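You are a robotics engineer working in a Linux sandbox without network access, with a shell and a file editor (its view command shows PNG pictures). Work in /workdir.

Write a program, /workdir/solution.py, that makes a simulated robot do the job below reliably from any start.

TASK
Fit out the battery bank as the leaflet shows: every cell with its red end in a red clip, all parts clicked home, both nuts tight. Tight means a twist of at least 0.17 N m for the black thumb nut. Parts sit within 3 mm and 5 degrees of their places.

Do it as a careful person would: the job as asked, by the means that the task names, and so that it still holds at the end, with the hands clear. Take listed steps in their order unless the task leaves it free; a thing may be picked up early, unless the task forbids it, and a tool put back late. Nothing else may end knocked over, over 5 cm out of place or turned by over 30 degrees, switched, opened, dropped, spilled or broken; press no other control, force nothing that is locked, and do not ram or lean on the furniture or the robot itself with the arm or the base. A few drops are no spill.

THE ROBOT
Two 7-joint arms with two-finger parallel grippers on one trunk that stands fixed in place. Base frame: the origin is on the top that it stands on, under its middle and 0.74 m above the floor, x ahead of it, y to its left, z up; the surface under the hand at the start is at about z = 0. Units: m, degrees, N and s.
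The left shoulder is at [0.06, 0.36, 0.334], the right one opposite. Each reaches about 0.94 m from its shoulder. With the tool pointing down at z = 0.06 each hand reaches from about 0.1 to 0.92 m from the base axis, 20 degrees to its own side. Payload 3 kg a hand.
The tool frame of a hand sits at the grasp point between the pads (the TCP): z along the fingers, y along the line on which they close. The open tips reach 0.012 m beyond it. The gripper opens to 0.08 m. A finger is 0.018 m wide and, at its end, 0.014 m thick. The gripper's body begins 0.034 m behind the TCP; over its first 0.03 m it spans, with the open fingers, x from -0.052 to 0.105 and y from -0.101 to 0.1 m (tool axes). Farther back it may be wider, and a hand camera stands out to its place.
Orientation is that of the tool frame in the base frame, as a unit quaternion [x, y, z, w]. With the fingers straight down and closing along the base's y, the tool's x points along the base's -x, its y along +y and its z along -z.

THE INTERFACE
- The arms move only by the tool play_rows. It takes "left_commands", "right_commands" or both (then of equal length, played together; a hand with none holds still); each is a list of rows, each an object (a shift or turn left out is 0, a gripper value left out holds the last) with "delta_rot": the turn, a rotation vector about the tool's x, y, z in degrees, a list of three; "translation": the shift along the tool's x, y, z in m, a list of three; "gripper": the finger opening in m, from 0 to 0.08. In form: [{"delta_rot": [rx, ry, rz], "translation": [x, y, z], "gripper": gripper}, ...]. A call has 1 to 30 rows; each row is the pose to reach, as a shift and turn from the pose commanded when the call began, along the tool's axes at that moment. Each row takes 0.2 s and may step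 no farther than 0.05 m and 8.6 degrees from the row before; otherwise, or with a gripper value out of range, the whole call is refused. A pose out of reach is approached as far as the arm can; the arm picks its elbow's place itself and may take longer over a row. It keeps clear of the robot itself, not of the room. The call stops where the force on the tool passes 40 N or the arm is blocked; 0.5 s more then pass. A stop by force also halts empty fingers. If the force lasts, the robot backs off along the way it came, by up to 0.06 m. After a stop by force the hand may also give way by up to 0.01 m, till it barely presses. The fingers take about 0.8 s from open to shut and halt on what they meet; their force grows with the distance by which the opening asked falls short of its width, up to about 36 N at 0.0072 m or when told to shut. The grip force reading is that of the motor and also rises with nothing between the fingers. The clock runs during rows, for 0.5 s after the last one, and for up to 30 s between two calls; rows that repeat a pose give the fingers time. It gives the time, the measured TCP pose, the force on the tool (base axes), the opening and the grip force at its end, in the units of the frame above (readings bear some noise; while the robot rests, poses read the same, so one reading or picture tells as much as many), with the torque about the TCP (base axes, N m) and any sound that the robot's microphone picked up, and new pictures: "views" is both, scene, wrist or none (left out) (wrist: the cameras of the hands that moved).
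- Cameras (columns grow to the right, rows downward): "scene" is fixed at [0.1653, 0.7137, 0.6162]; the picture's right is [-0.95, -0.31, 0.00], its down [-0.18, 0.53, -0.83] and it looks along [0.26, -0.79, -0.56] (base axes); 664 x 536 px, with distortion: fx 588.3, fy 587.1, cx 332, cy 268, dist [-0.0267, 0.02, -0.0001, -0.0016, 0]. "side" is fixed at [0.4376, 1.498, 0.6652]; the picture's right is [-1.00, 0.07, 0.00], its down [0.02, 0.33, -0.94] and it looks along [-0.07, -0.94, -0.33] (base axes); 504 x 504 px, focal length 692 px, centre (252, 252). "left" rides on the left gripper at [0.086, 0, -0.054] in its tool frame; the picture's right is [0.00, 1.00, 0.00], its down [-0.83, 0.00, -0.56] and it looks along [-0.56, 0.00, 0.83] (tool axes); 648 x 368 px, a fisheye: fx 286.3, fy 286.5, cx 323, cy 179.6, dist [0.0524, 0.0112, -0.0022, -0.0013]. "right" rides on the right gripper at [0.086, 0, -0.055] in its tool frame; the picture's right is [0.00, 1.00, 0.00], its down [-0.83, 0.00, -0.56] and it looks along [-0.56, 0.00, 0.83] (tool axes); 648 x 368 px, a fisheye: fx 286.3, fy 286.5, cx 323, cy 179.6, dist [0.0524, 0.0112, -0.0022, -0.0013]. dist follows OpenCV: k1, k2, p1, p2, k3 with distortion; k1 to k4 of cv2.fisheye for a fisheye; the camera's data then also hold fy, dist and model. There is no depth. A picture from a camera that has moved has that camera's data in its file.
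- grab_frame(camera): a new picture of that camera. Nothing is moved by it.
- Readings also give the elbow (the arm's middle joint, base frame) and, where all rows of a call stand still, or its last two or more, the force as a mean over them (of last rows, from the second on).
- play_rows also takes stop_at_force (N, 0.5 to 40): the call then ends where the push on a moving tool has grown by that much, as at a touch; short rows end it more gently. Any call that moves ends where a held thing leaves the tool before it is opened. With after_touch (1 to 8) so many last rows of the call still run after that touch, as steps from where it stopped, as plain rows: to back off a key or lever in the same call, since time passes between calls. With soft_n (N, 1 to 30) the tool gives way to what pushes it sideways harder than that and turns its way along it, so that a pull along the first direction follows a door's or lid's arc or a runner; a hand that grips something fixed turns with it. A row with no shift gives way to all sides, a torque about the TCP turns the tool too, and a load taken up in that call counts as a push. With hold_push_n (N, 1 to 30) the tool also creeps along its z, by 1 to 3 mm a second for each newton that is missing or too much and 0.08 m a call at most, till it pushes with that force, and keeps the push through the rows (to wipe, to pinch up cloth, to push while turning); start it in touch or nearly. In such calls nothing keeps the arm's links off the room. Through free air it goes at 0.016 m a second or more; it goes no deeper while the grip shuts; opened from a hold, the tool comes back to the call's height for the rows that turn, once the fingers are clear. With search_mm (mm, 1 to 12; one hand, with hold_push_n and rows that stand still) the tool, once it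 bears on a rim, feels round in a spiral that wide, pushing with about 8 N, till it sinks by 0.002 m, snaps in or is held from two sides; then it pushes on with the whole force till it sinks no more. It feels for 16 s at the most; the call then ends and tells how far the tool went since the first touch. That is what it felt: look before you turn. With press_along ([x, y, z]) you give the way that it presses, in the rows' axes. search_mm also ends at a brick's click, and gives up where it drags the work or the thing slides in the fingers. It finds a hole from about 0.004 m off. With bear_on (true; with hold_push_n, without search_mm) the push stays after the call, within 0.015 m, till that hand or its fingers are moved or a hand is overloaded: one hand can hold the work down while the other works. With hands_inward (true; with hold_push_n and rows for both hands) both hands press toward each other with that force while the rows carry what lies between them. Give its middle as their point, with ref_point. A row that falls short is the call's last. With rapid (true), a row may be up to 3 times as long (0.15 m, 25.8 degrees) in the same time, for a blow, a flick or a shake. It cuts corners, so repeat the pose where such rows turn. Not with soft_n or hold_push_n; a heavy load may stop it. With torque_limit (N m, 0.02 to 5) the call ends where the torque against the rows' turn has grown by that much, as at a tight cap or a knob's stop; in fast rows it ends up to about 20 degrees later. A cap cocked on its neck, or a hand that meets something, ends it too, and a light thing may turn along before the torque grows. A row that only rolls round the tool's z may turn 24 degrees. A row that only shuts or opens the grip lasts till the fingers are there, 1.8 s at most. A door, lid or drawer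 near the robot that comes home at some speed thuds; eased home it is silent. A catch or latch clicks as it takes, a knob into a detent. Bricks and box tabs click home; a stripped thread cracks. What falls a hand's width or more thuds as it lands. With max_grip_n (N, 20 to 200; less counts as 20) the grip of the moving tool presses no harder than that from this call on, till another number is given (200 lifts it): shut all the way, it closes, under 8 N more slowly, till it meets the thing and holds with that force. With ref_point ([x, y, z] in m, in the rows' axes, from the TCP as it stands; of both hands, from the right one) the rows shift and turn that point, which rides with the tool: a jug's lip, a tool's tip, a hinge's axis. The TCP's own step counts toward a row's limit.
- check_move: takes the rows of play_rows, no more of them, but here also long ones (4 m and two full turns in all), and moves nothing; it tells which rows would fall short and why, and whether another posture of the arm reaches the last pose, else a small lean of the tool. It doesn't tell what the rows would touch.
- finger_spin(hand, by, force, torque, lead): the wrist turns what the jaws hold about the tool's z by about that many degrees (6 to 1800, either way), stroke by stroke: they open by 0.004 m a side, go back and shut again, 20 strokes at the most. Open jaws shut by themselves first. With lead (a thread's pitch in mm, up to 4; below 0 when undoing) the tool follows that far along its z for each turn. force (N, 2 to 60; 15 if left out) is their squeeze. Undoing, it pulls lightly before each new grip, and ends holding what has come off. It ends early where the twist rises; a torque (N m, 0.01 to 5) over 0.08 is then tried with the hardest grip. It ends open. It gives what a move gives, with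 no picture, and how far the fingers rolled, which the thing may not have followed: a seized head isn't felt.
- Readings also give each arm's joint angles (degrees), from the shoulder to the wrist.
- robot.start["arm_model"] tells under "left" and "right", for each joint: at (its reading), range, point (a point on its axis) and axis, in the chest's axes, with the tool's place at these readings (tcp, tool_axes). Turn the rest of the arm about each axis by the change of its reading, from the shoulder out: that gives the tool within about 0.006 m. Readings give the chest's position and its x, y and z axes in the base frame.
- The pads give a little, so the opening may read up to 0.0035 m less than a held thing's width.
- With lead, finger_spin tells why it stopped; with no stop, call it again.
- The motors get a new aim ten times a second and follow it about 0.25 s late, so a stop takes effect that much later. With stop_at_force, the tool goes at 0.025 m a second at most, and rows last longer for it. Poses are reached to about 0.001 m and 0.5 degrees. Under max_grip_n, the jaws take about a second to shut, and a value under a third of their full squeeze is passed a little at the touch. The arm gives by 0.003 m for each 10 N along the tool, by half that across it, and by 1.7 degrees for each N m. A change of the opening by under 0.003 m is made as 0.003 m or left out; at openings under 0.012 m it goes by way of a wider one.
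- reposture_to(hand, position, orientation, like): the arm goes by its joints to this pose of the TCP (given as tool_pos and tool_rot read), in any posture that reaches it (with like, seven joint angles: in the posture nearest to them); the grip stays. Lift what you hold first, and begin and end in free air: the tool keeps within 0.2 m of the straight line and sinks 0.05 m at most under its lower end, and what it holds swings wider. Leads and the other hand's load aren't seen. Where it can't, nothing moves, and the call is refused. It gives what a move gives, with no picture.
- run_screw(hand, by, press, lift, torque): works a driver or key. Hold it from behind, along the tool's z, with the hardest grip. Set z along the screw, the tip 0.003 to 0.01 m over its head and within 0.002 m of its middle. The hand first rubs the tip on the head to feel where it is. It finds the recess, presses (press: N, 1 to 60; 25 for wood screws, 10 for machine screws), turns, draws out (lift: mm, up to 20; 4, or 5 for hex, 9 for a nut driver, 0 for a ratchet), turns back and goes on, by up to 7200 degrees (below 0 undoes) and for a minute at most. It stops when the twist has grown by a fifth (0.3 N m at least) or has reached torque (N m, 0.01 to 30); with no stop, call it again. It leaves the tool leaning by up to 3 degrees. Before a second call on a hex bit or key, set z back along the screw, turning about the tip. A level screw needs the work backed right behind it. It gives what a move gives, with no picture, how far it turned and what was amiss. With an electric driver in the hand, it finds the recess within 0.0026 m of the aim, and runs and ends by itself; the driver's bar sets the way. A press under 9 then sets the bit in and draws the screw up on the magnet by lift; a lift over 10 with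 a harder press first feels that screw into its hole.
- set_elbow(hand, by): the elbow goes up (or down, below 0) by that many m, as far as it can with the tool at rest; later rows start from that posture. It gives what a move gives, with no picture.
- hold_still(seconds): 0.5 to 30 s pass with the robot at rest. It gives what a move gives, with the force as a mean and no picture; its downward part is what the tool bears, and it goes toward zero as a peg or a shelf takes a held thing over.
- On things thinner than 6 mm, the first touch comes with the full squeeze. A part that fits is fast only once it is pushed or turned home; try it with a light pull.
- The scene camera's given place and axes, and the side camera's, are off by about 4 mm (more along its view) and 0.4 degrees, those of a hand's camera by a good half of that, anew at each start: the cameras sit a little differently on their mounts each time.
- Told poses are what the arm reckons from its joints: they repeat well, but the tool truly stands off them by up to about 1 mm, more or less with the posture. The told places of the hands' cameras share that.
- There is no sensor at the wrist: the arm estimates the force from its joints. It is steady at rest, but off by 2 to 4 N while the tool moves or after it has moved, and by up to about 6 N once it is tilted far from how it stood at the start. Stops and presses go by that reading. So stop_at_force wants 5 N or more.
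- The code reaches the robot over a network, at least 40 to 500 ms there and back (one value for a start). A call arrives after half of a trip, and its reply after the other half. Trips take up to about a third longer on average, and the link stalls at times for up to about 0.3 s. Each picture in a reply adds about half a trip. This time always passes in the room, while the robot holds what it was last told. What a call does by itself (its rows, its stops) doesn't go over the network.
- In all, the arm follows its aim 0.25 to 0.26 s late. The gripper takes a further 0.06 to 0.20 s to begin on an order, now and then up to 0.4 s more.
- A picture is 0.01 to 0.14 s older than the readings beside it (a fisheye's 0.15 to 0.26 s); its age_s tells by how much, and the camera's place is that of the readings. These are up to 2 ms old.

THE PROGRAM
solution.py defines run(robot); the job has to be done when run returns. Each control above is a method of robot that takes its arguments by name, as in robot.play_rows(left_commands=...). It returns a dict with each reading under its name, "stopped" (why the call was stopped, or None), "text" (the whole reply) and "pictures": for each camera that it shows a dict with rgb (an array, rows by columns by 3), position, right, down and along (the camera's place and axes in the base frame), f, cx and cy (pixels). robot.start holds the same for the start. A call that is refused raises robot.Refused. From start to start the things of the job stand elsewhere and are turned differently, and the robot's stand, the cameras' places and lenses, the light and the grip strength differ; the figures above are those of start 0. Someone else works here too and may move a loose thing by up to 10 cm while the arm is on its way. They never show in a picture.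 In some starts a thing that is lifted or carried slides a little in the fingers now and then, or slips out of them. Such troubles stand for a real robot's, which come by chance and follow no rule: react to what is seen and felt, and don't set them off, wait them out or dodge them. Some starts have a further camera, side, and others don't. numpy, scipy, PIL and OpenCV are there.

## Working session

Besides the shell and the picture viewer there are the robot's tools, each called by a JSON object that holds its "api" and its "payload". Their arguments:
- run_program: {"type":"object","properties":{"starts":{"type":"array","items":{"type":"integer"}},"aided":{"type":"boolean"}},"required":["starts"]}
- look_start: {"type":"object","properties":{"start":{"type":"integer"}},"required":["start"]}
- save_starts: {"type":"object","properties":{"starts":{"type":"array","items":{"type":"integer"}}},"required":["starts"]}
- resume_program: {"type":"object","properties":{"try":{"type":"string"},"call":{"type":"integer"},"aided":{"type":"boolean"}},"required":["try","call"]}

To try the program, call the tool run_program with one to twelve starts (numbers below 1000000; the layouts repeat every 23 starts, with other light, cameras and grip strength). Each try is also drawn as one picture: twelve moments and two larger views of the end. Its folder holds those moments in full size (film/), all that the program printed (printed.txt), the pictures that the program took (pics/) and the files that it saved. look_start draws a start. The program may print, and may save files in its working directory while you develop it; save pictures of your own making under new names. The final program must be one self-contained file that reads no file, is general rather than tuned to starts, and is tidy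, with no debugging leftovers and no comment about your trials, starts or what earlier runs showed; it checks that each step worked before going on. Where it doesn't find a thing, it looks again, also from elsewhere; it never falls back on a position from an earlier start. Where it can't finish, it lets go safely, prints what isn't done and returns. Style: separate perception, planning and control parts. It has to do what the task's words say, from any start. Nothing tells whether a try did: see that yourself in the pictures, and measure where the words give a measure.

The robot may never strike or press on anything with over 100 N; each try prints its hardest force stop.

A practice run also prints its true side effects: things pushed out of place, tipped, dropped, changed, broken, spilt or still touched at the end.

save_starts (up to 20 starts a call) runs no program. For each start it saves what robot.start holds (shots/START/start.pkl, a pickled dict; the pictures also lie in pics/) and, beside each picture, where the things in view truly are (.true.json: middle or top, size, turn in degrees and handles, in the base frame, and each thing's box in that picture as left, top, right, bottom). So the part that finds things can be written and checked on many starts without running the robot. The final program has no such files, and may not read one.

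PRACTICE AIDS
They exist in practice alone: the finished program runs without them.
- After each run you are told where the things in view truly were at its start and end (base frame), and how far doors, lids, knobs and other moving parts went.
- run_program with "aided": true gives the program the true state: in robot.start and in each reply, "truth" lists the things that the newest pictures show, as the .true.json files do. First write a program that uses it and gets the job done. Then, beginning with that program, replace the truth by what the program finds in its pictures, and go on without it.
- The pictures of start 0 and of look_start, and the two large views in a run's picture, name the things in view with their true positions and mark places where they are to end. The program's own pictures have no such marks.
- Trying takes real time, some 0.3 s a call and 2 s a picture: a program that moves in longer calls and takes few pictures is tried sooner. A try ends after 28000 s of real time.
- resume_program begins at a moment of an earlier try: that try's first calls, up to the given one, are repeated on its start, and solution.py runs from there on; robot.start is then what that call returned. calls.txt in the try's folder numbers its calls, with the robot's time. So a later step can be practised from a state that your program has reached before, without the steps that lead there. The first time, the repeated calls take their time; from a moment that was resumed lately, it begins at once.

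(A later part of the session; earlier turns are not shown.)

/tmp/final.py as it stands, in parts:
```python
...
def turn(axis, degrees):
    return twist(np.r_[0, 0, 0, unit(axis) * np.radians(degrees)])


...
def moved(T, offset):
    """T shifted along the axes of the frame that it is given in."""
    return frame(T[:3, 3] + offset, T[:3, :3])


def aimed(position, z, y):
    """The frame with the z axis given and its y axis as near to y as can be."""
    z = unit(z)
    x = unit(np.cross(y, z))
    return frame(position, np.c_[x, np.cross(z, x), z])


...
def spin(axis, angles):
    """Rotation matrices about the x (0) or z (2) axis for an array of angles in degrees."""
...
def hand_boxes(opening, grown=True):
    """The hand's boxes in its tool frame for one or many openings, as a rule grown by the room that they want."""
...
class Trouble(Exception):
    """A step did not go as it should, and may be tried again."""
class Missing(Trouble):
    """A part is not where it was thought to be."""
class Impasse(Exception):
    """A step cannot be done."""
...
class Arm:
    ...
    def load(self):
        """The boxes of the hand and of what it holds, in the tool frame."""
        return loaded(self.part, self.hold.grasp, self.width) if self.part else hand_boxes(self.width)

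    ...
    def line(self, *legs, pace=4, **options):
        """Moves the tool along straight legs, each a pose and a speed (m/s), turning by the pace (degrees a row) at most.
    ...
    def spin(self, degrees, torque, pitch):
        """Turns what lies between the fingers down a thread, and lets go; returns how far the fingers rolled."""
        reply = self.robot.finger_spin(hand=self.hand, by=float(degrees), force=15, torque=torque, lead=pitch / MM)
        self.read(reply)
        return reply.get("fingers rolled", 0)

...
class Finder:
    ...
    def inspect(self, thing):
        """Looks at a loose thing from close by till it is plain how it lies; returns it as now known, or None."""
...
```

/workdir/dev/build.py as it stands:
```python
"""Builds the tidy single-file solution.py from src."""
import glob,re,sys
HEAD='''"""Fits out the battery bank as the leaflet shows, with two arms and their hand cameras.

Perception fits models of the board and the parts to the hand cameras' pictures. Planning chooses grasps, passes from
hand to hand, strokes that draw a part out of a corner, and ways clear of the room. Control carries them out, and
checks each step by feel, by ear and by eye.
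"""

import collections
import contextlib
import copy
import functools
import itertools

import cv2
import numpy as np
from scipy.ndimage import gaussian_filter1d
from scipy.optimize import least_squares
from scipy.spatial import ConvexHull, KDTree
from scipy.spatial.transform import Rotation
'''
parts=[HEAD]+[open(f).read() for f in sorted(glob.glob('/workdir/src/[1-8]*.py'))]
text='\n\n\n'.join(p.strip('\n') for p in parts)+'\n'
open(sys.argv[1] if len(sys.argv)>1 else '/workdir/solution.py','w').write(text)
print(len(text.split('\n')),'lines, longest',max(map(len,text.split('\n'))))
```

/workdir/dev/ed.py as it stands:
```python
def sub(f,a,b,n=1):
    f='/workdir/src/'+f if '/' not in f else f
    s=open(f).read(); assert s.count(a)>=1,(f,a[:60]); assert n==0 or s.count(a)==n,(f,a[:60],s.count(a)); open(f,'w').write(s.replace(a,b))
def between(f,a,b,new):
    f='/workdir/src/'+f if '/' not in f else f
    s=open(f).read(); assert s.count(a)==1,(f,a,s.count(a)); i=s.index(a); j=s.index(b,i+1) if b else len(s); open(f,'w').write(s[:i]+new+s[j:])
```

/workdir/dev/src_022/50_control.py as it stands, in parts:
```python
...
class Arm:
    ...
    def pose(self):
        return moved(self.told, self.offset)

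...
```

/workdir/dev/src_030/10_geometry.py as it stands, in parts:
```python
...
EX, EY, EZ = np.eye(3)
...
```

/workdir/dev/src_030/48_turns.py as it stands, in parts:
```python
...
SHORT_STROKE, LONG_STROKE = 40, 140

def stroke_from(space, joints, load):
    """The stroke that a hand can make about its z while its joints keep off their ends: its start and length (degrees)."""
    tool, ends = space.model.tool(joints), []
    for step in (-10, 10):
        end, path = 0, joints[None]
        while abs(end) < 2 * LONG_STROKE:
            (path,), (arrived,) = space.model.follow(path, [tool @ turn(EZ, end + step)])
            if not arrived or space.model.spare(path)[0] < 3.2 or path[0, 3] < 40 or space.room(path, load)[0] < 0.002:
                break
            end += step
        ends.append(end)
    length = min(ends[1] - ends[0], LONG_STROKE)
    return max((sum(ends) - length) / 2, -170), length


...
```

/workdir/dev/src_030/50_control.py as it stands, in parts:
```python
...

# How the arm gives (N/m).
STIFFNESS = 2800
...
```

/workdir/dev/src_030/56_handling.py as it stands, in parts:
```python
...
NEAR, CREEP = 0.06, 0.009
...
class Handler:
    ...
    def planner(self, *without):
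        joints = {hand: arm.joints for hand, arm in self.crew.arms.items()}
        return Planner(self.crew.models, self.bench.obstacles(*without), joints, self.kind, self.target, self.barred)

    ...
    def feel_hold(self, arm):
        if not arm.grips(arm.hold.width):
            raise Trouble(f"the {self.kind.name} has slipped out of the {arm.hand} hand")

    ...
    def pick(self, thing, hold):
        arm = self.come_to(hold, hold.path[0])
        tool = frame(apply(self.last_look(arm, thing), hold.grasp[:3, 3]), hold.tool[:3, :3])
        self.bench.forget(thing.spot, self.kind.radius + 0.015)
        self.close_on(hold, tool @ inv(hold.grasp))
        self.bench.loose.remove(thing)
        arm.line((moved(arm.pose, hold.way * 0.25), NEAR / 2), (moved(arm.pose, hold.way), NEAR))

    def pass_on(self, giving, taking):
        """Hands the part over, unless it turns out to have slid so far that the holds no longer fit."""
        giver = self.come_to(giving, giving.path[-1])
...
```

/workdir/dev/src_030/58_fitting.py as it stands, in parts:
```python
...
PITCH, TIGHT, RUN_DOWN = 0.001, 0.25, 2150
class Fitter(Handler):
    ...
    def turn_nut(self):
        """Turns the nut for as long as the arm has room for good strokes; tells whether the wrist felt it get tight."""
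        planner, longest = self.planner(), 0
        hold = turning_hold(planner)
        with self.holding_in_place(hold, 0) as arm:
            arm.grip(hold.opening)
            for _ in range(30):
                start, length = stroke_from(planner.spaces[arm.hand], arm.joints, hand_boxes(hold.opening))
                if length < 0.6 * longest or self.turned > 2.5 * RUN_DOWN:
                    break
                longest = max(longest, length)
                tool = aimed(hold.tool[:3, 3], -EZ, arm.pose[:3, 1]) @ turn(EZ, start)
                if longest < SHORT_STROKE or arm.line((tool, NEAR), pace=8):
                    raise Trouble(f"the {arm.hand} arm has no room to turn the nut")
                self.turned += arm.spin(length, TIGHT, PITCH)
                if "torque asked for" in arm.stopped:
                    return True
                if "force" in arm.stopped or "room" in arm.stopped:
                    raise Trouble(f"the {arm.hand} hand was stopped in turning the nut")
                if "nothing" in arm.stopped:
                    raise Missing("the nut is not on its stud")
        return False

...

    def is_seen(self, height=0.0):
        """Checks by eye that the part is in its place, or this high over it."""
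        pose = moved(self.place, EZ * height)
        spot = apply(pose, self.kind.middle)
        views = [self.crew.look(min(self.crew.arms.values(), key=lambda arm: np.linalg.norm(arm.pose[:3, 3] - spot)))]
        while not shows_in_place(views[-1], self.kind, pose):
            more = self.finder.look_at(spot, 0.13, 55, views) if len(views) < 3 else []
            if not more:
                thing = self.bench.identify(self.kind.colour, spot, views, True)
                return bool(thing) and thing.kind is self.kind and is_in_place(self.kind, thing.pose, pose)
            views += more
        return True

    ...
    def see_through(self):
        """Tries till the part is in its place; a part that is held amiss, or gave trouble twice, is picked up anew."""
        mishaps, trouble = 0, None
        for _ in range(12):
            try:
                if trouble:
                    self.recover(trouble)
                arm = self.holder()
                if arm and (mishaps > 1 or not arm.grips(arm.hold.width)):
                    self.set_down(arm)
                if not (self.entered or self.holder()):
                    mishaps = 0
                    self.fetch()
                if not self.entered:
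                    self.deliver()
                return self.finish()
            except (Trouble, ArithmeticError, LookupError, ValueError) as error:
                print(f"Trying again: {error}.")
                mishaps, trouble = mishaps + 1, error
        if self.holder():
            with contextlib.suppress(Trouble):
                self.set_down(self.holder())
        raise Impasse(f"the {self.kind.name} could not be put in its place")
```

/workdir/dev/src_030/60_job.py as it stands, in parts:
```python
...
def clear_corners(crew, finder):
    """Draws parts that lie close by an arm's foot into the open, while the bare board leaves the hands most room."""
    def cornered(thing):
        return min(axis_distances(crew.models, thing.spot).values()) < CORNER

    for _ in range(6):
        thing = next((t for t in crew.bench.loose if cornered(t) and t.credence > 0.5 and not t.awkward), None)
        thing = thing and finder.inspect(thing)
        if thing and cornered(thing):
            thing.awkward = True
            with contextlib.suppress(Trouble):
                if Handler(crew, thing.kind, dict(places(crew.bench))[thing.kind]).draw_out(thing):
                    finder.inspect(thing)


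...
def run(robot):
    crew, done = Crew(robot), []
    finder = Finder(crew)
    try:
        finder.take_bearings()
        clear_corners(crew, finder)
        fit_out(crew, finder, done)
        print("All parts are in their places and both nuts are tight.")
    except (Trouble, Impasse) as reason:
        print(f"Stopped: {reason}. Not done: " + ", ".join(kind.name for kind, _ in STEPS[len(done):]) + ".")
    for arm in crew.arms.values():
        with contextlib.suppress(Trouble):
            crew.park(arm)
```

```bash
cd /workdir/dev; export OMP_NUM_THREADS=1 OPENBLAS_NUM_THREADS=1
python - <<'EOF'
from ed import *
between('58_fitting.py','''            for _ in range(30):
                start, length''','''    def is_seen(''','''            for strokes in range(30):
                start, length = stroke_from(planner.spaces[arm.hand], arm.joints, hand_boxes(hold.opening))
                if length < 0.6 * longest or self.turned > 2.5 * RUN_DOWN:
                    break
                longest = max(longest, length)
                tool = aimed(hold.tool[:3, 3], -EZ, arm.pose[:3, 1]) @ turn(EZ, start)
                if longest < SHORT_STROKE or arm.line((tool, NEAR), pace=8):
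                    raise Trouble(f"the {arm.hand} arm has no room to turn the nut")
                if strokes and is_folded(arm.joints):
                    break
                self.turned += arm.spin(length, TIGHT, PITCH)
                if "torque asked for" in arm.stopped:
                    return True
                if "force" in arm.stopped or "room" in arm.stopped:
                    if strokes:
                        break
                    raise Trouble(f"the {arm.hand} hand was stopped in turning the nut")
                if "nothing" in arm.stopped:
                    raise Missing("the nut is not on its stud")
        return False

    def screw_down(self):
        """Turns the nut till it is tight, from a fresh posture whenever the arm has drifted into a poor one."""
        for _ in range(40):
            if self.turn_nut():
                return
            if self.turned > 2.5 * RUN_DOWN:
                break
        raise Impasse("the nut turns without getting tight")

''')
sub('48_turns.py','''def stroke_from(''','''def is_folded(joints):
    """Whether elbow and wrist are both bent so far that the arm cannot turn its hand smoothly."""
    return joints[3] > 169 and joints[5] < 12


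def stroke_from(''')
sub('56_handling.py','''        arm.line((moved(arm.pose, hold.way * 0.25), NEAR / 2), (moved(arm.pose, hold.way), NEAR))

''','''        arm.line((moved(arm.pose, hold.way * 0.25), NEAR / 2), (moved(arm.pose, hold.way), NEAR))
        self.feel_hold(arm)

''')
EOF
grep -n -A12 "def pick(" ../src/56_handling.py; grep -h -A1 -E "play [lr] \{'grip': 0.0\}" ../runs/0[23][089]*/log.txt | grep -c "held thing left"; grep -h -E "held thing left" ../runs/02[6-9]*/log.txt ../runs/030*/log.txt | cut -c1-170 | head -20
```

```text
87:    def pick(self, thing, hold):
88-        arm = self.come_to(hold, hold.path[0])
89-        tool = frame(apply(self.last_look(arm, thing), hold.grasp[:3, 3]), hold.tool[:3, :3])
90-        self.bench.forget(thing.spot, self.kind.radius + 0.015)
91-        self.close_on(hold, tool @ inv(hold.grasp))
92-        self.bench.loose.remove(thing)
93-        arm.line((moved(arm.pose, hold.way * 0.25), NEAR / 2), (moved(arm.pose, hold.way), NEAR))
94-        self.feel_hold(arm)
95-
96-    def pass_on(self, giving, taking):
97-        """Hands the part over, unless it turns out to have slid so far that the holds no longer fit."""
98-        giver = self.come_to(giving, giving.path[-1])
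99-        self.check_hold(giver)
2
  #167 380 play l {'n': 7, 'd': array([  0.4,   0. , -50. ])} p [-13.3 234.5  74.8] f [1.2 1.1 1. ] w 0.0  {'stopped': 'the held thing left the tool; the commanded pose i
  #206 471 repo r  p [  24.3 -112.6  491.1] f [-0.6  0.4 -0.1] w 31.7 [  0 -45   0 135   0  90  26] {'stopped': 'the held thing left the tool; the commanded pose is now t
  #487 1483 play r {'n': 7, 'd': array([ 24.5,  -0.2, -43.6])} p [-215.1 -350.8   77. ] f [-0.5 -1.2  0.3] w 0.0  {'stopped': 'the held thing left the tool; the commanded
  #944 2649 play r {'n': 7, 'd': array([-12.5,  -0.2, -48.4])} p [ 167.5 -374.5   57.2] f [-0.4  0.3 -1.4] w 0.0  {'stopped': 'the held thing left the tool; the commanded
  #1006 2793 play r {'stop_at_force': 7, 'n': 17, 'd': array([-29.8,   0.4,  51.2])} p [-239.6 -446.1   53.6] f [-1.8 -2.2  1.7] w 7.0  {'stopped': 'the held thing left t
  #460 1406 repo r  p [-205.9 -430.   119.9] f [ 0.8 -0.3 -1.1] w 0.0 [ 37  31 -99 164  58  36  94] {'stopped': 'the held thing left the tool; the commanded pose is now t
  #558 1608 repo r  p [ 140.1 -180.1  106.7] f [-2.2  2.3  0.8] w 4.6 [ -81   30   62  138   -8   48 -139] {'stopped': 'the held thing left the tool; the commanded pose i
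  #1007 2909 play r {'n': 7, 'd': array([ -6.7,   0.2, -49.5])} p [-139.1 -450.    65.3] f [-0.2  0.1  0.1] w 0.0  {'stopped': 'the held thing left the tool; the commande
  #728 1759 repo r  p [ 192.5 -106.6  301.1] f [ 4.2 -0.1 -2.9] w 0.0 [-12  -2  36 137 101  46 -98] {'stopped': 'the held thing left the tool; the commanded pose is now t
  #148 308 play l {'n': 7, 'd': array([ 12.6,   0.4, -48.4])} p [-203.4   61.2   45.6] f [-0.8  1.1  0.6] w 0.0  {'stopped': 'the held thing left the tool; the commanded 
```

```bash
cd /workdir/dev; export OMP_NUM_THREADS=1 OPENBLAS_NUM_THREADS=1
sed -i 's/\btrials\b/moved_on/g' ../src/36_poses.py; grep -n -B8 -A6 "moved_on = " ../src/36_poses.py; sed -i 's/\bmoved_on\b/nearby/g' ../src/36_poses.py; grep -n "nearby" ../src/36_poses.py
python - <<'EOF'
from ed import *
sub('50_control.py','''# How the arm gives (N/m).''','''# What is worth another try: trouble with a move, or a fit that pictures gave too little for.
SETBACKS = (Trouble, ArithmeticError, LookupError, ValueError, cv2.error)
# How the arm gives (N/m).''')
sub('58_fitting.py','except (Trouble, ArithmeticError, LookupError, ValueError) as error:','except SETBACKS as error:')
sub('60_job.py','''        thing = thing and finder.inspect(thing)
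        if thing and cornered(thing):
            thing.awkward = True
            with contextlib.suppress(Trouble):
                if Handler''','''        with contextlib.suppress(*SETBACKS):
            thing = thing and finder.inspect(thing)
            if thing and cornered(thing):
                thing.awkward = True
                if Handler''')
sub('60_job.py','except (Trouble, Impasse) as reason:','except (Impasse, *SETBACKS) as reason:')
EOF
cat ../src/60_job.py; cat ../src/20_shapes.py | sed -n 1,60p
```

```text
# ======================================================================================
# The job
# ======================================================================================

# How near to an arm's axis (m) a part lies too close for any grasp.
CORNER = 0.165


def places(bench):
    return [(kind, bench.board @ frame(np.array(place) * MM)) for kind, place in STEPS]


def clear_corners(crew, finder):
    """Draws parts that lie close by an arm's foot into the open, while the bare board leaves the hands most room."""
    def cornered(thing):
        return min(axis_distances(crew.models, thing.spot).values()) < CORNER

    for _ in range(6):
        thing = next((t for t in crew.bench.loose if cornered(t) and t.credence > 0.5 and not t.awkward), None)
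        with contextlib.suppress(*SETBACKS):
            thing = thing and finder.inspect(thing)
            if thing and cornered(thing):
                thing.awkward = True
                if Handler(crew, thing.kind, dict(places(crew.bench))[thing.kind]).draw_out(thing):
                    finder.inspect(thing)


def fit_out(crew, finder, done):
    """Takes the leaflet's steps in their order. Parts are checked again after a knock, and before the cover or the link goes on."""
    exposed = []
    for kind, place in places(crew.bench):
        for earlier in exposed if kind in (COVER, LINK) else ():
            earlier.review()
        fitter = Fitter(crew, finder, kind, place)
        fitter.see_through()
        done.append(kind)
        exposed = [] if kind in (COVER, NUT) else exposed + [fitter]
        for earlier in exposed:
            if earlier.seated.knocked:
                earlier.review()


def run(robot):
    crew, done = Crew(robot), []
    finder = Finder(crew)
    try:
        finder.take_bearings()
        clear_corners(crew, finder)
        fit_out(crew, finder, done)
        print("All parts are in their places and both nuts are tight.")
    except (Impasse, *SETBACKS) as reason:
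        print(f"Stopped: {reason}. Not done: " + ", ".join(kind.name for kind, _ in STEPS[len(done):]) + ".")
    for arm in crew.arms.values():
        with contextlib.suppress(Trouble):
            crew.park(arm)
# ======================================================================================
# Shapes
# ======================================================================================

class Solid:
    """A convex prism (sizes in mm): a ring of corners drawn out along one axis, its edges rounded off."""

    def __init__(self, ring, centre, length, axis, tag, rounding=0.0, colour=None):
        n = len(ring)
        self.tag, self.rounding, self.smooth, self.colour = tag, rounding * MM, n > 4, colour
        half = length / 2 - rounding
        order = np.roll([0, 1, 2], axis - 2)
        self.corners = (np.r_[np.c_[ring, np.full(n, -half)], np.c_[ring, np.full(n, half)]][:, order]
                        + centre) * MM
        sides = unit(np.roll(ring, -1, 0) - ring) @ np.array([[0, -1], [1, 0]])
        self.normals = np.r_[np.c_[sides, np.zeros(n)], [-EZ, EZ]][:, order]
        self.offsets = (self.corners @ self.normals.T).max(0) + self.rounding
        # Each edge: its two corners, then the face on its left and on its right as seen from outside.
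        self.edges = np.array([row for i in range(n) for row in (
            (i, (i + 1) % n, i, n), (i, i + n, (i - 1) % n, i), (i + n, (i + 1) % n + n, n + 1, i))])
        self.low = self.corners.min(0) - self.rounding
        self.high = self.corners.max(0) + self.rounding
        self.slack = (self.high - self.low) * 0.04 * self.smooth * (np.arange(3) != axis)
        self.middle, self.size = (self.low + self.high) / 2, self.high - self.low

    def skin(self, spacing):
        """Points spread over the surface: rows of point, normal and area (mm2)."""
        rows = []
        for face, normal in enumerate(self.normals):
            edges = self.edges[(self.edges[:, 2:] == face).any(1)]
            corners = self.corners[np.unique(edges[:, :2])]
            across = unit(self.corners[edges[0, 1]] - self.corners[edges[0, 0]])
            axes = np.array([across, np.cross(normal, across)])
            size = np.ptp(corners @ axes.T, axis=0) + 2 * self.rounding * (not self.smooth)
            counts = np.maximum(np.round(size / spacing), 1)
            grid = np.stack(np.meshgrid(*[(np.arange(n) + 0.5) / n - 0.5 for n in counts]), -1).reshape(-1, 2)
            points = corners.mean(0) + normal * self.rounding + grid * size @ axes
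            points = points[(points @ self.normals.T - self.offsets).max(1) < 1e-5]
            rows += [np.r_[point, normal, np.prod(size / counts) / MM ** 2] for point in points]
        return np.array(rows)


def block(centre, size, tag="body", rounding=0.0, colour=None):
    x, y = np.array(size[:2]) / 2 - rounding
    return Solid(np.array([(x, y), (-x, y), (-x, -y), (x, -y)]), centre, size[2], 2, tag, rounding, colour)


def rod(centre, diameter, length, axis=2, tag="body", sides=24, rounding=0.0, colour=None):
    a = np.linspace(0, 2 * np.pi, sides, endpoint=False)
    radius = (diameter / 2 - rounding) * 2 / (1 + np.cos(np.pi / sides))
    return Solid(np.c_[np.cos(a), np.sin(a)] * radius, centre, length, axis, tag, rounding, colour)


class Shape:
    """Solids that make up one rigid thing, with sample points along their edges."""

    def __init__(self, solids, spacing=1.5):
        self.solids = list(solids)
        self.normals = np.concatenate([s.normals for s in self.solids])
        self.offsets = np.concatenate([s.offsets for s in self.solids])
```

```bash
cd /workdir/dev; export OMP_NUM_THREADS=1 OPENBLAS_NUM_THREADS=1
f=$(grep -l "\btrials\b" ../src/*.py); echo $f; grep -c "\bnearby\b" $f; sed -i 's/\btrials\b/nearby/g' $f; grep -n -B7 -A5 "nearby = " $f
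python - <<'EOF'
from ed import *
sub('60_job.py','''        with contextlib.suppress(*SETBACKS):
            thing = thing and finder.inspect(thing)
''','''        if not thing:
            break
        with contextlib.suppress(*SETBACKS):
            thing = finder.inspect(thing)
''')
EOF
cd ..; python dev/build.py; python -c "import solution; print('ok')"; grep -n -E "open\(|pickle|import |print\(|imwrite|truth" solution.py; grep -n "^# [A-Z].*" solution.py | grep -E "Perception|Planning|Control|Geometry|Shapes|job" ; cp -r src dev/src_031; cp solution.py dev/final_031.py
```

```text
../src/32_fit.py
0
131-    best = merit(poses)
132-    tries = 16
133-    for scale in np.geomspace(1, 0.12, rounds):
134-        moves = random.normal(size=(len(poses), tries, 6)) * scale * np.array([step] * 3 + [np.radians(swing)] * 3)
135-        moves *= random.random(moves.shape) < 0.6
136-        if axis is not None:
137-            moves[..., 3:] = moves[..., 3:4] * axis
138:        nearby = np.repeat(poses[:, None], tries, 1)
139-        nearby[..., :3, 3] += moves[..., :3]
140-        nearby[..., :3, :3] = (Rotation.from_rotvec(moves[..., 3:].reshape(-1, 3)).as_matrix()
141-                               .reshape(len(poses), tries, 3, 3) @ nearby[..., :3, :3])
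142-        merits = merit(nearby.reshape(-1, 4, 4)).reshape(len(poses), tries)
143-        rows, top = np.arange(len(poses)), merits.argmax(1)
3162 lines, longest 132
ok
8:import collections
9:import contextlib
10:import copy
11:import functools
12:import itertools
14:import cv2
15:import numpy as np
16:from scipy.ndimage import gaussian_filter1d
17:from scipy.optimize import least_squares
18:from scipy.spatial import ConvexHull, KDTree
19:from scipy.spatial.transform import Rotation
1253:                    plan[self.footprint(thing)] = 0
1263:                    plan[self.footprint(thing)] = 0
1265:    def footprint(self, thing):
3097:                print(f"Trying again: {error}.")
3156:        print("All parts are in their places and both nuts are tight.")
3158:        print(f"Stopped: {reason}. Not done: " + ", ".join(kind.name for kind, _ in STEPS[len(done):]) + ".")
23:# Geometry
88:# Shapes
237:# The things of the job (mm). A part's frame is upright when the part is in its place; the
347:# Perception: pictures
474:# Perception: colours
544:# Perception: fitting shapes to pictures
694:# Perception: the board, and the cameras' true places
843:# Perception: how a part lies
1067:# Perception: what is where on the bench
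1283:# Planning: the arm and its clearance
1702:# Planning: grasps
1773:# Planning: from where a part is to its place
2085:# Planning: drawing a part into the open with a fingertip, and setting a part down
2240:# Planning: turning a nut
2282:# Planning: where to look from
2335:# Control: one arm
2463:# Control: both arms over the bench
2562:# Control: looking for things
2685:# Control: taking, passing on and setting down parts
2851:# Control: putting parts in their places
3106:# The job
```

{"api": "run_program", "payload": {"starts": [46,28,29,54], "aided": false}}

```text
start 46: the program ran to its end; ended at 2054 s after 765 calls; force stops 0; side effects: none; picture: runs/031_start46/film.png
truly, at the start (base frame, m): cell cover middle [0.493, 0.03, 0.011], turned -90.0 degrees; yellow fuse middle [0.31, -0.406, 0.005], turned -95.0 degrees; green fuse middle [0.563, -0.164, 0.005], turned 48.0 degrees; orange fuse middle [0.531, -0.246, 0.005], turned -10.0 degrees; blue fuse middle [0.492, -0.172, 0.005], turned 50.0 degrees; black relay middle [0.438, -0.108, 0.014], turned 52.0 degrees; purple relay middle [0.142, 0.051, 0.014], turned -137.0 degrees; volt meter middle [0.286, -0.182, 0.014], turned 178.0 degrees; charging module middle [0.162, -0.258, 0.015], turned -14.0 degrees; isolator link middle [0.601, -0.261, 0.008], turned -162.0 degrees; battery cell middle [0.262, 0.245, 0.018], turned -90.0 degrees; battery cell middle [0.3, 0.245, 0.018], turned 90.0 degrees; battery cell middle [0.34, 0.245, 0.018], turned -90.0 degrees; battery cell middle [0.378, 0.245, 0.018], turned -90.0 degrees; battery cell middle [0.416, 0.245, 0.018], turned 90.0 degrees; battery cell middle [0.54, 0.168, 0.011], turned -4.0 degrees
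truly, at the end (base frame, m): cell cover middle [0.343, 0.053, 0.059], turned -90.0 degrees; yellow fuse middle [0.257, 0.132, 0.032], turned -90.0 degrees; green fuse middle [0.257, 0.102, 0.032], turned 90.0 degrees; orange fuse middle [0.257, 0.072, 0.032], turned 90.0 degrees; blue fuse middle [0.257, 0.042, 0.032], turned 90.0 degrees; black relay middle [0.375, -0.086, 0.034], turned -90.0 degrees; purple relay middle [0.375, -0.135, 0.034], turned -90.0 degrees; volt meter middle [0.317, -0.11, 0.03], turned -90.0 degrees; charging module middle [0.257, -0.11, 0.031], turned -90.0 degrees; isolator link middle [0.257, -0.012, 0.036], turned -91.0 degrees; battery cell middle [0.343, 0.092, 0.029], turned -90.0 degrees; battery cell middle [0.379, 0.012, 0.029], turned -90.0 degrees; battery cell middle [0.307, 0.012, 0.029], turned -90.0 degrees; battery cell middle [0.343, 0.012, 0.029], turned -90.0 degrees; battery cell middle [0.307, 0.092, 0.029], turned -90.0 degrees; battery cell middle [0.379, 0.092, 0.029], turned -90.0 degrees
Trying again: the cell is no longer where it was.
All parts are in their places and both nuts are tight.

start 28: the program ran to its end; ended at 1873 s after 776 calls; force stops 0; side effects: none; picture: runs/031_start28/film.png
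truly, at the start (base frame, m): cell cover middle [0.507, 0.024, 0.011], turned -87.0 degrees; yellow fuse middle [0.511, -0.281, 0.005], turned -23.0 degrees; green fuse middle [0.108, -0.061, 0.005], turned -20.0 degrees; orange fuse middle [0.521, -0.359, 0.005], turned -93.0 degrees; blue fuse middle [0.17, -0.007, 0.005], turned 9.0 degrees; black relay middle [0.301, -0.427, 0.014], turned -154.0 degrees; purple relay middle [0.45, -0.146, 0.014], turned 74.0 degrees; volt meter middle [0.214, -0.228, 0.014], turned -104.0 degrees; charging module middle [0.598, -0.257, 0.015], turned 47.0 degrees; isolator link middle [0.384, -0.375, 0.008], turned 148.0 degrees; battery cell middle [0.165, 0.154, 0.011], turned -120.0 degrees; battery cell middle [0.3, 0.245, 0.018], turned 90.0 degrees; battery cell middle [0.34, 0.245, 0.018], turned -90.0 degrees; battery cell middle [0.378, 0.245, 0.018], turned -90.0 degrees; battery cell middle [0.416, 0.245, 0.018], turned 90.0 degrees; battery cell middle [0.497, 0.164, 0.011], turned 177.0 degrees
truly, at the end (base frame, m): cell cover middle [0.343, 0.051, 0.059], turned -90.0 degrees; yellow fuse middle [0.257, 0.132, 0.032], turned -90.0 degrees; green fuse middle [0.257, 0.102, 0.032], turned 90.0 degrees; orange fuse middle [0.257, 0.072, 0.032], turned 90.0 degrees; blue fuse middle [0.257, 0.042, 0.032], turned 90.0 degrees; black relay middle [0.375, -0.086, 0.034], turned -90.0 degrees; purple relay middle [0.375, -0.135, 0.034], turned -90.0 degrees; volt meter middle [0.317, -0.11, 0.03], turned -90.0 degrees; charging module middle [0.257, -0.11, 0.031], turned -90.0 degrees; isolator link middle [0.257, -0.012, 0.036], turned 90.0 degrees; battery cell middle [0.343, 0.092, 0.029], turned -90.0 degrees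; battery cell middle [0.306, 0.092, 0.028], turned -90.0 degrees; battery cell middle [0.343, 0.012, 0.029], turned -90.0 degrees; battery cell middle [0.379, 0.012, 0.029], turned -90.0 degrees; battery cell middle [0.379, 0.092, 0.029], turned -90.0 degrees; battery cell middle [0.307, 0.012, 0.029], turned -90.0 degrees
Trying again: the right hand got no hold of the nut.
All parts are in their places and both nuts are tight.

start 29: the program ran to its end; ended at 1532 s after 622 calls; force stops 12, the hardest at 58 N; side effects: none; picture: runs/031_start29/film.png
truly, at the start (base frame, m): cell cover middle [0.493, 0.03, 0.011], turned -90.0 degrees; yellow fuse middle [0.484, -0.297, 0.023], turned 90.0 degrees; green fuse middle [0.459, -0.393, 0.005], turned 84.0 degrees; orange fuse middle [0.105, -0.135, 0.005], turned 153.0 degrees; blue fuse middle [0.287, -0.354, 0.005], turned 70.0 degrees; black relay middle [0.2, 0.084, 0.014], turned -87.0 degrees; purple relay middle [0.501, -0.192, 0.014], turned 48.0 degrees; volt meter middle [0.105, -0.034, 0.014], turned -80.0 degrees; charging module middle [0.387, -0.383, 0.015], turned -24.0 degrees; isolator link middle [0.232, -0.185, 0.016], turned -133.0 degrees; battery cell middle [0.119, 0.153, 0.011], turned -109.0 degrees; battery cell middle [0.3, 0.245, 0.018], turned 90.0 degrees; battery cell middle [0.34, 0.245, 0.018], turned -90.0 degrees; battery cell middle [0.378, 0.245, 0.018], turned -90.0 degrees; battery cell middle [0.416, 0.245, 0.018], turned 90.0 degrees; battery cell middle [0.537, 0.216, 0.011], turned 96.0 degrees
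truly, at the end (base frame, m): cell cover middle [0.342, 0.053, 0.059], turned -90.0 degrees; yellow fuse middle [0.481, -0.297, 0.025], turned 90.0 degrees; green fuse middle [0.459, -0.393, 0.005], turned 84.0 degrees; orange fuse middle [0.105, -0.135, 0.005], turned 153.0 degrees; blue fuse middle [0.287, -0.354, 0.005], turned 70.0 degrees; black relay middle [0.375, -0.086, 0.034], turned -91.0 degrees; purple relay middle [0.375, -0.135, 0.034], turned -90.0 degrees; volt meter middle [0.317, -0.11, 0.03], turned -90.0 degrees; charging module middle [0.257, -0.11, 0.031], turned -90.0 degrees; isolator link middle [0.232, -0.185, 0.016], turned -133.0 degrees; battery cell middle [0.343, 0.092, 0.029], turned -90.0 degrees; battery cell middle [0.379, 0.012, 0.029], turned -90.0 degrees; battery cell middle [0.307, 0.012, 0.029], turned -90.0 degrees; battery cell middle [0.343, 0.012, 0.029], turned -90.0 degrees; battery cell middle [0.307, 0.092, 0.029], turned -90.0 degrees; battery cell middle [0.379, 0.092, 0.029], turned -91.0 degrees
Trying again: the cell is no longer where it was.
Trying again: the right arm was stopped on its way.
Trying again: the right arm has no way to where it is needed.
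Trying again: the right arm was stopped on its way.
Trying again: the right arm was stopped on its way.
Trying again: the right arm was stopped on its way.
Trying again: the right arm was stopped on its way.
Trying again: the right arm was stopped on its way.
Trying again: the yellow fuse has slipped out of the right hand.
Trying again: the right arm was stopped on its way.
Trying again: the yellow fuse has slipped out of the right hand.
Trying again: the yellow fuse has slipped out of the right hand.
Trying again: the right arm was stopped on its way.
Trying again: the right arm was stopped on its way.
Trying again: the right arm was stopped on its way.
Trying again: the right arm was stopped on its way.
Stopped: the yellow fuse could not be put in its place. Not done: yellow fuse, green fuse, orange fuse, blue fuse, isolator link.

start 54: the program ran to its end; ended at 1866 s after 851 calls; force stops 0; side effects: none; picture: runs/031_start54/film.png
truly, at the start (base frame, m): cell cover middle [0.486, -0.39, 0.011], turned -92.0 degrees; yellow fuse middle [0.117, -0.647, 0.005], turned -92.0 degrees; green fuse middle [0.069, -0.554, 0.005], turned -178.0 degrees; orange fuse middle [0.174, -0.766, 0.005], turned -20.0 degrees; blue fuse middle [0.364, -0.767, 0.005], turned 94.0 degrees; black relay middle [0.194, -0.463, 0.014], turned 44.0 degrees; purple relay middle [0.436, -0.758, 0.014], turned 157.0 degrees; volt meter middle [0.518, -0.62, 0.013], turned -125.0 degrees; charging module middle [0.367, -0.586, 0.014], turned 180.0 degrees; isolator link middle [0.546, -0.719, 0.008], turned -106.0 degrees; battery cell middle [0.119, -0.209, 0.011], turned 19.0 degrees; battery cell middle [0.3, -0.155, 0.018], turned 90.0 degrees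; battery cell middle [0.34, -0.155, 0.018], turned -90.0 degrees; battery cell middle [0.378, -0.155, 0.018], turned -90.0 degrees; battery cell middle [0.416, -0.155, 0.018], turned 90.0 degrees; battery cell middle [0.507, -0.183, 0.011], turned 64.0 degrees
truly, at the end (base frame, m): cell cover middle [0.344, -0.347, 0.059], turned 90.0 degrees; yellow fuse middle [0.257, -0.268, 0.032], turned 90.0 degrees; green fuse middle [0.257, -0.298, 0.032], turned -90.0 degrees; orange fuse middle [0.257, -0.328, 0.032], turned -90.0 degrees; blue fuse middle [0.257, -0.358, 0.032], turned 90.0 degrees; black relay middle [0.375, -0.486, 0.034], turned -90.0 degrees; purple relay middle [0.375, -0.535, 0.034], turned -90.0 degrees; volt meter middle [0.317, -0.51, 0.03], turned -90.0 degrees; charging module middle [0.258, -0.51, 0.031], turned -90.0 degrees; isolator link middle [0.257, -0.412, 0.036], turned -90.0 degrees; battery cell middle [0.379, -0.308, 0.029], turned -90.0 degrees; battery cell middle [0.379, -0.388, 0.029], turned -90.0 degrees; battery cell middle [0.307, -0.388, 0.029], turned -90.0 degrees; battery cell middle [0.343, -0.388, 0.029], turned -90.0 degrees; battery cell middle [0.307, -0.308, 0.029], turned -90.0 degrees; battery cell middle [0.343, -0.308, 0.029], turned -90.0 degrees
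All parts are in their places and both nuts are tight.
```

View /workdir/runs/031_start29/film.png

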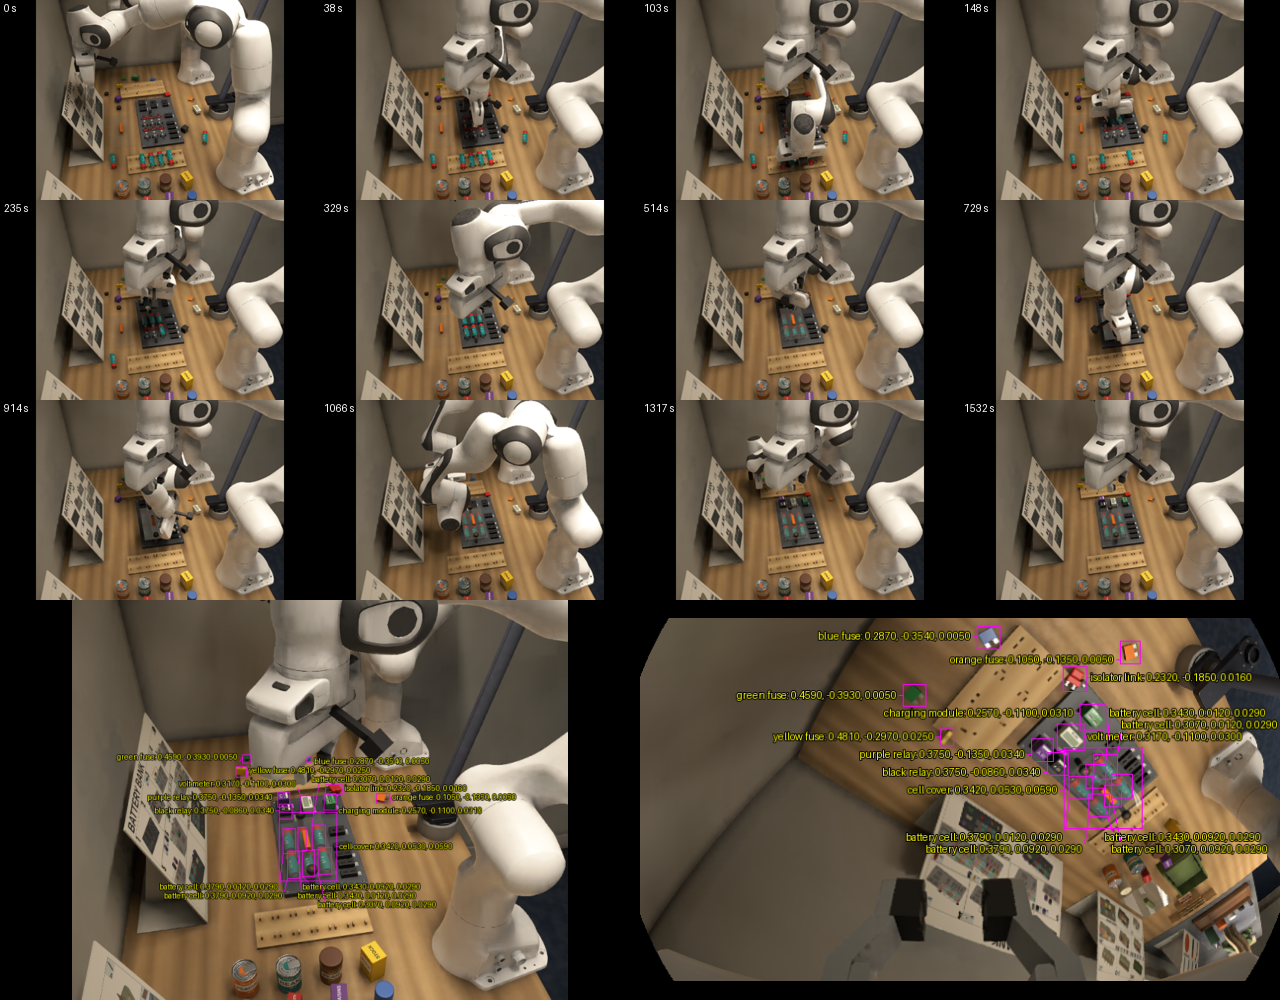

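```bash
cd /workdir; ls runs/031_start29/pics | tail -60 | grep png | tr '\n' ' '; tail -110 runs/031_start29/calls.txt | awk '{printf "%s:%s:%s ",$1,$2,substr($4,1,4); if(NF>4){for(i=5;i<=NF;i++)printf "%s ",$i}}'; ls runs/031_start29/film; cat runs/031_start29/pics/$(ls runs/031_start29/pics | tail -2 | head -1)
```

```text
579_right.png 581_right.png 583_right.png 585_right.png 588_right.png 594_right.png 596_right.png 598_right.png 600_right.png 603_right.png 606_right.png 614_right.png 616_right.png 618_right.png 620_right.png 624_right.png 627_right.png 633_right.png 635_right.png 637_right.png 639_right.png 641_right.png 643_right.png 647_right.png 653_right.png 655_right.png 657_right.png 659_right.png 661_right.png 664_right.png 510:1336.0:play 511:1339.2:repo 512:1341.2:play 513:1342.2:play 514:1344.0:repo 515:1344.2:grab 516:1346.7:repo 517:1346.9:grab 518:1349.4:repo 519:1349.6:grab 520:1354.0:repo 521:1354.2:grab 522:1358.9:repo 523:1359.2:grab 524:1362.6:play 525:1364.8:repo 526:1365.1:grab 527:1368.4:play 528:1369.7:play 529:1371.5:play 530:1372.5:play 531:1374.4:repo 532:1374.6:grab 533:1377.5:repo 534:1377.8:grab 535:1380.0:repo 536:1380.3:grab 537:1385.7:repo 538:1386.0:grab 539:1388.8:repo 540:1389.1:grab 541:1392.3:play 542:1394.0:repo 543:1394.3:grab 544:1397.6:play 545:1399.0:play 546:1400.7:play 547:1403.2:repo 548:1405.2:play 549:1406.1:play 550:1408.8:repo 551:1409.0:grab 552:1412.5:repo 553:1412.7:grab 554:1414.9:repo 555:1415.1:grab 556:1418.5:repo 557:1418.8:grab 558:1422.1:repo 559:1426.5:repo 560:1428.2:repo 561:1428.5:grab 562:1432.1:play 563:1433.9:repo 564:1434.2:grab 565:1437.5:play 566:1439.3:play 567:1441.2:play 568:1442.2:play 569:1443.9:repo 570:1444.2:grab 571:1446.8:repo 572:1447.1:grab 573:1449.3:repo 574:1449.5:grab 575:1452.8:repo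 576:1453.0:grab 577:1456.3:repo 578:1456.6:grab 579:1459.3:repo 580:1459.5:grab 581:1463.0:play 582:1464.9:repo 583:1465.2:grab 584:1468.5:play 585:1469.7:play 586:1471.4:play 587:1472.3:play 588:1474.2:repo 589:1474.5:grab 590:1477.0:repo 591:1477.2:grab 592:1479.7:repo 593:1479.9:grab 594:1483.6:repo 595:1483.9:grab 596:1487.5:repo 597:1487.8:grab 598:1491.2:play 599:1493.3:repo 600:1493.5:grab 601:1496.8:play 602:1498.1:play 603:1499.8:play 604:1501.2:repo 605:1502.5:play 606:1503.4:play 607:1504.9:repo 608:1506.2:play 609:1507.2:play 610:1510.2:repo 611:1511.5:play 612:1512.5:play 613:1515.4:repo 614:1519.4:repo 615:1521.2:repo 616:1525.4:play 617:1526.7:play 618:1529.1:play 619:1531.8:repo 00_0s.png
01_38s.png
02_103s.png
03_148s.png
04_235s.png
05_329s.png
06_514s.png
07_729s.png
08_914s.png
09_1066s.png
10_1317s.png
11_1532s.png
{"position": [0.3989, -0.2958, 0.1508], "right": [0.0042, 1.0, -0.0034], "down": [0.8577, -0.0019, 0.5142], "along": [0.5142, -0.0051, -0.8577], "f": 286.3, "cx": 323.0, "cy": 179.6, "fy": 286.5, "dist": [0.0524, 0.0112, -0.0022, -0.0013], "model": "fisheye", "age_s": 0.226}
```

```bash
cd /workdir; ls runs/031_start29/pics | grep png | tr '\n' ' ' | tail -c 1000; python - <<'EOF'
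import json,cv2,numpy as np,glob
fs=sorted(glob.glob('runs/031_start29/pics/*_right.png'))
out=[]
for f in fs:
    n=int(f.split('/')[-1][:3])
    if n<505: continue
    j=json.load(open(f[:-3]+'json')); R=np.array([j['right'],j['down'],j['along']]); d=R@(np.array([0.484,-0.297,0.023])-j['position'])
    if np.linalg.norm(d)>0.2: continue
    th=np.arctan2(np.hypot(d[0],d[1]),d[2]); r=th*(1+0.0524*th**2); u=np.array([j['cx'],j['cy']])+286.3*r*d[:2]/np.hypot(d[0],d[1])
    im=cv2.imread(f); c=cv2.getRectSubPix(im,(110,110),tuple(u)); c=cv2.resize(c,None,fx=2.3,fy=2.3,interpolation=cv2.INTER_CUBIC); cv2.putText(c,str(n),(3,14),0,0.5,(0,255,255),1); out.append(c)
print(len(out))
out=out[:20]; out+=[out[0]*0]*(-len(out)%5)
cv2.imwrite('view/f29.png',np.vstack([np.hstack(out[i:i+5]) for i in range(0,len(out),5)]))
EOF
```

```text
g 375_right.png 378_right.png 381_right.png 384_right.png 386_right.png 391_left.png 397_left.png 401_right.png 413_right.png 418_right.png 420_right.png 422_right.png 424_right.png 427_right.png 433_right.png 435_left.png 443_left.png 448_right.png 472_right.png 474_right.png 476_right.png 479_right.png 485_right.png 490_right.png 494_right.png 496_right.png 498_right.png 505_left.png 511_left.png 516_left.png 519_left.png 521_left.png 524_left.png 532_right.png 540_right.png 545_right.png 548_right.png 550_right.png 552_right.png 556_right.png 559_right.png 577_right.png 579_right.png 581_right.png 583_right.png 585_right.png 588_right.png 594_right.png 596_right.png 598_right.png 600_right.png 603_right.png 606_right.png 614_right.png 616_right.png 618_right.png 620_right.png 624_right.png 627_right.png 633_right.png 635_right.png 637_right.png 639_right.png 641_right.png 643_right.png 647_right.png 653_right.png 655_right.png 657_right.png 659_right.png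 661_right.png 664_right.png 27
```

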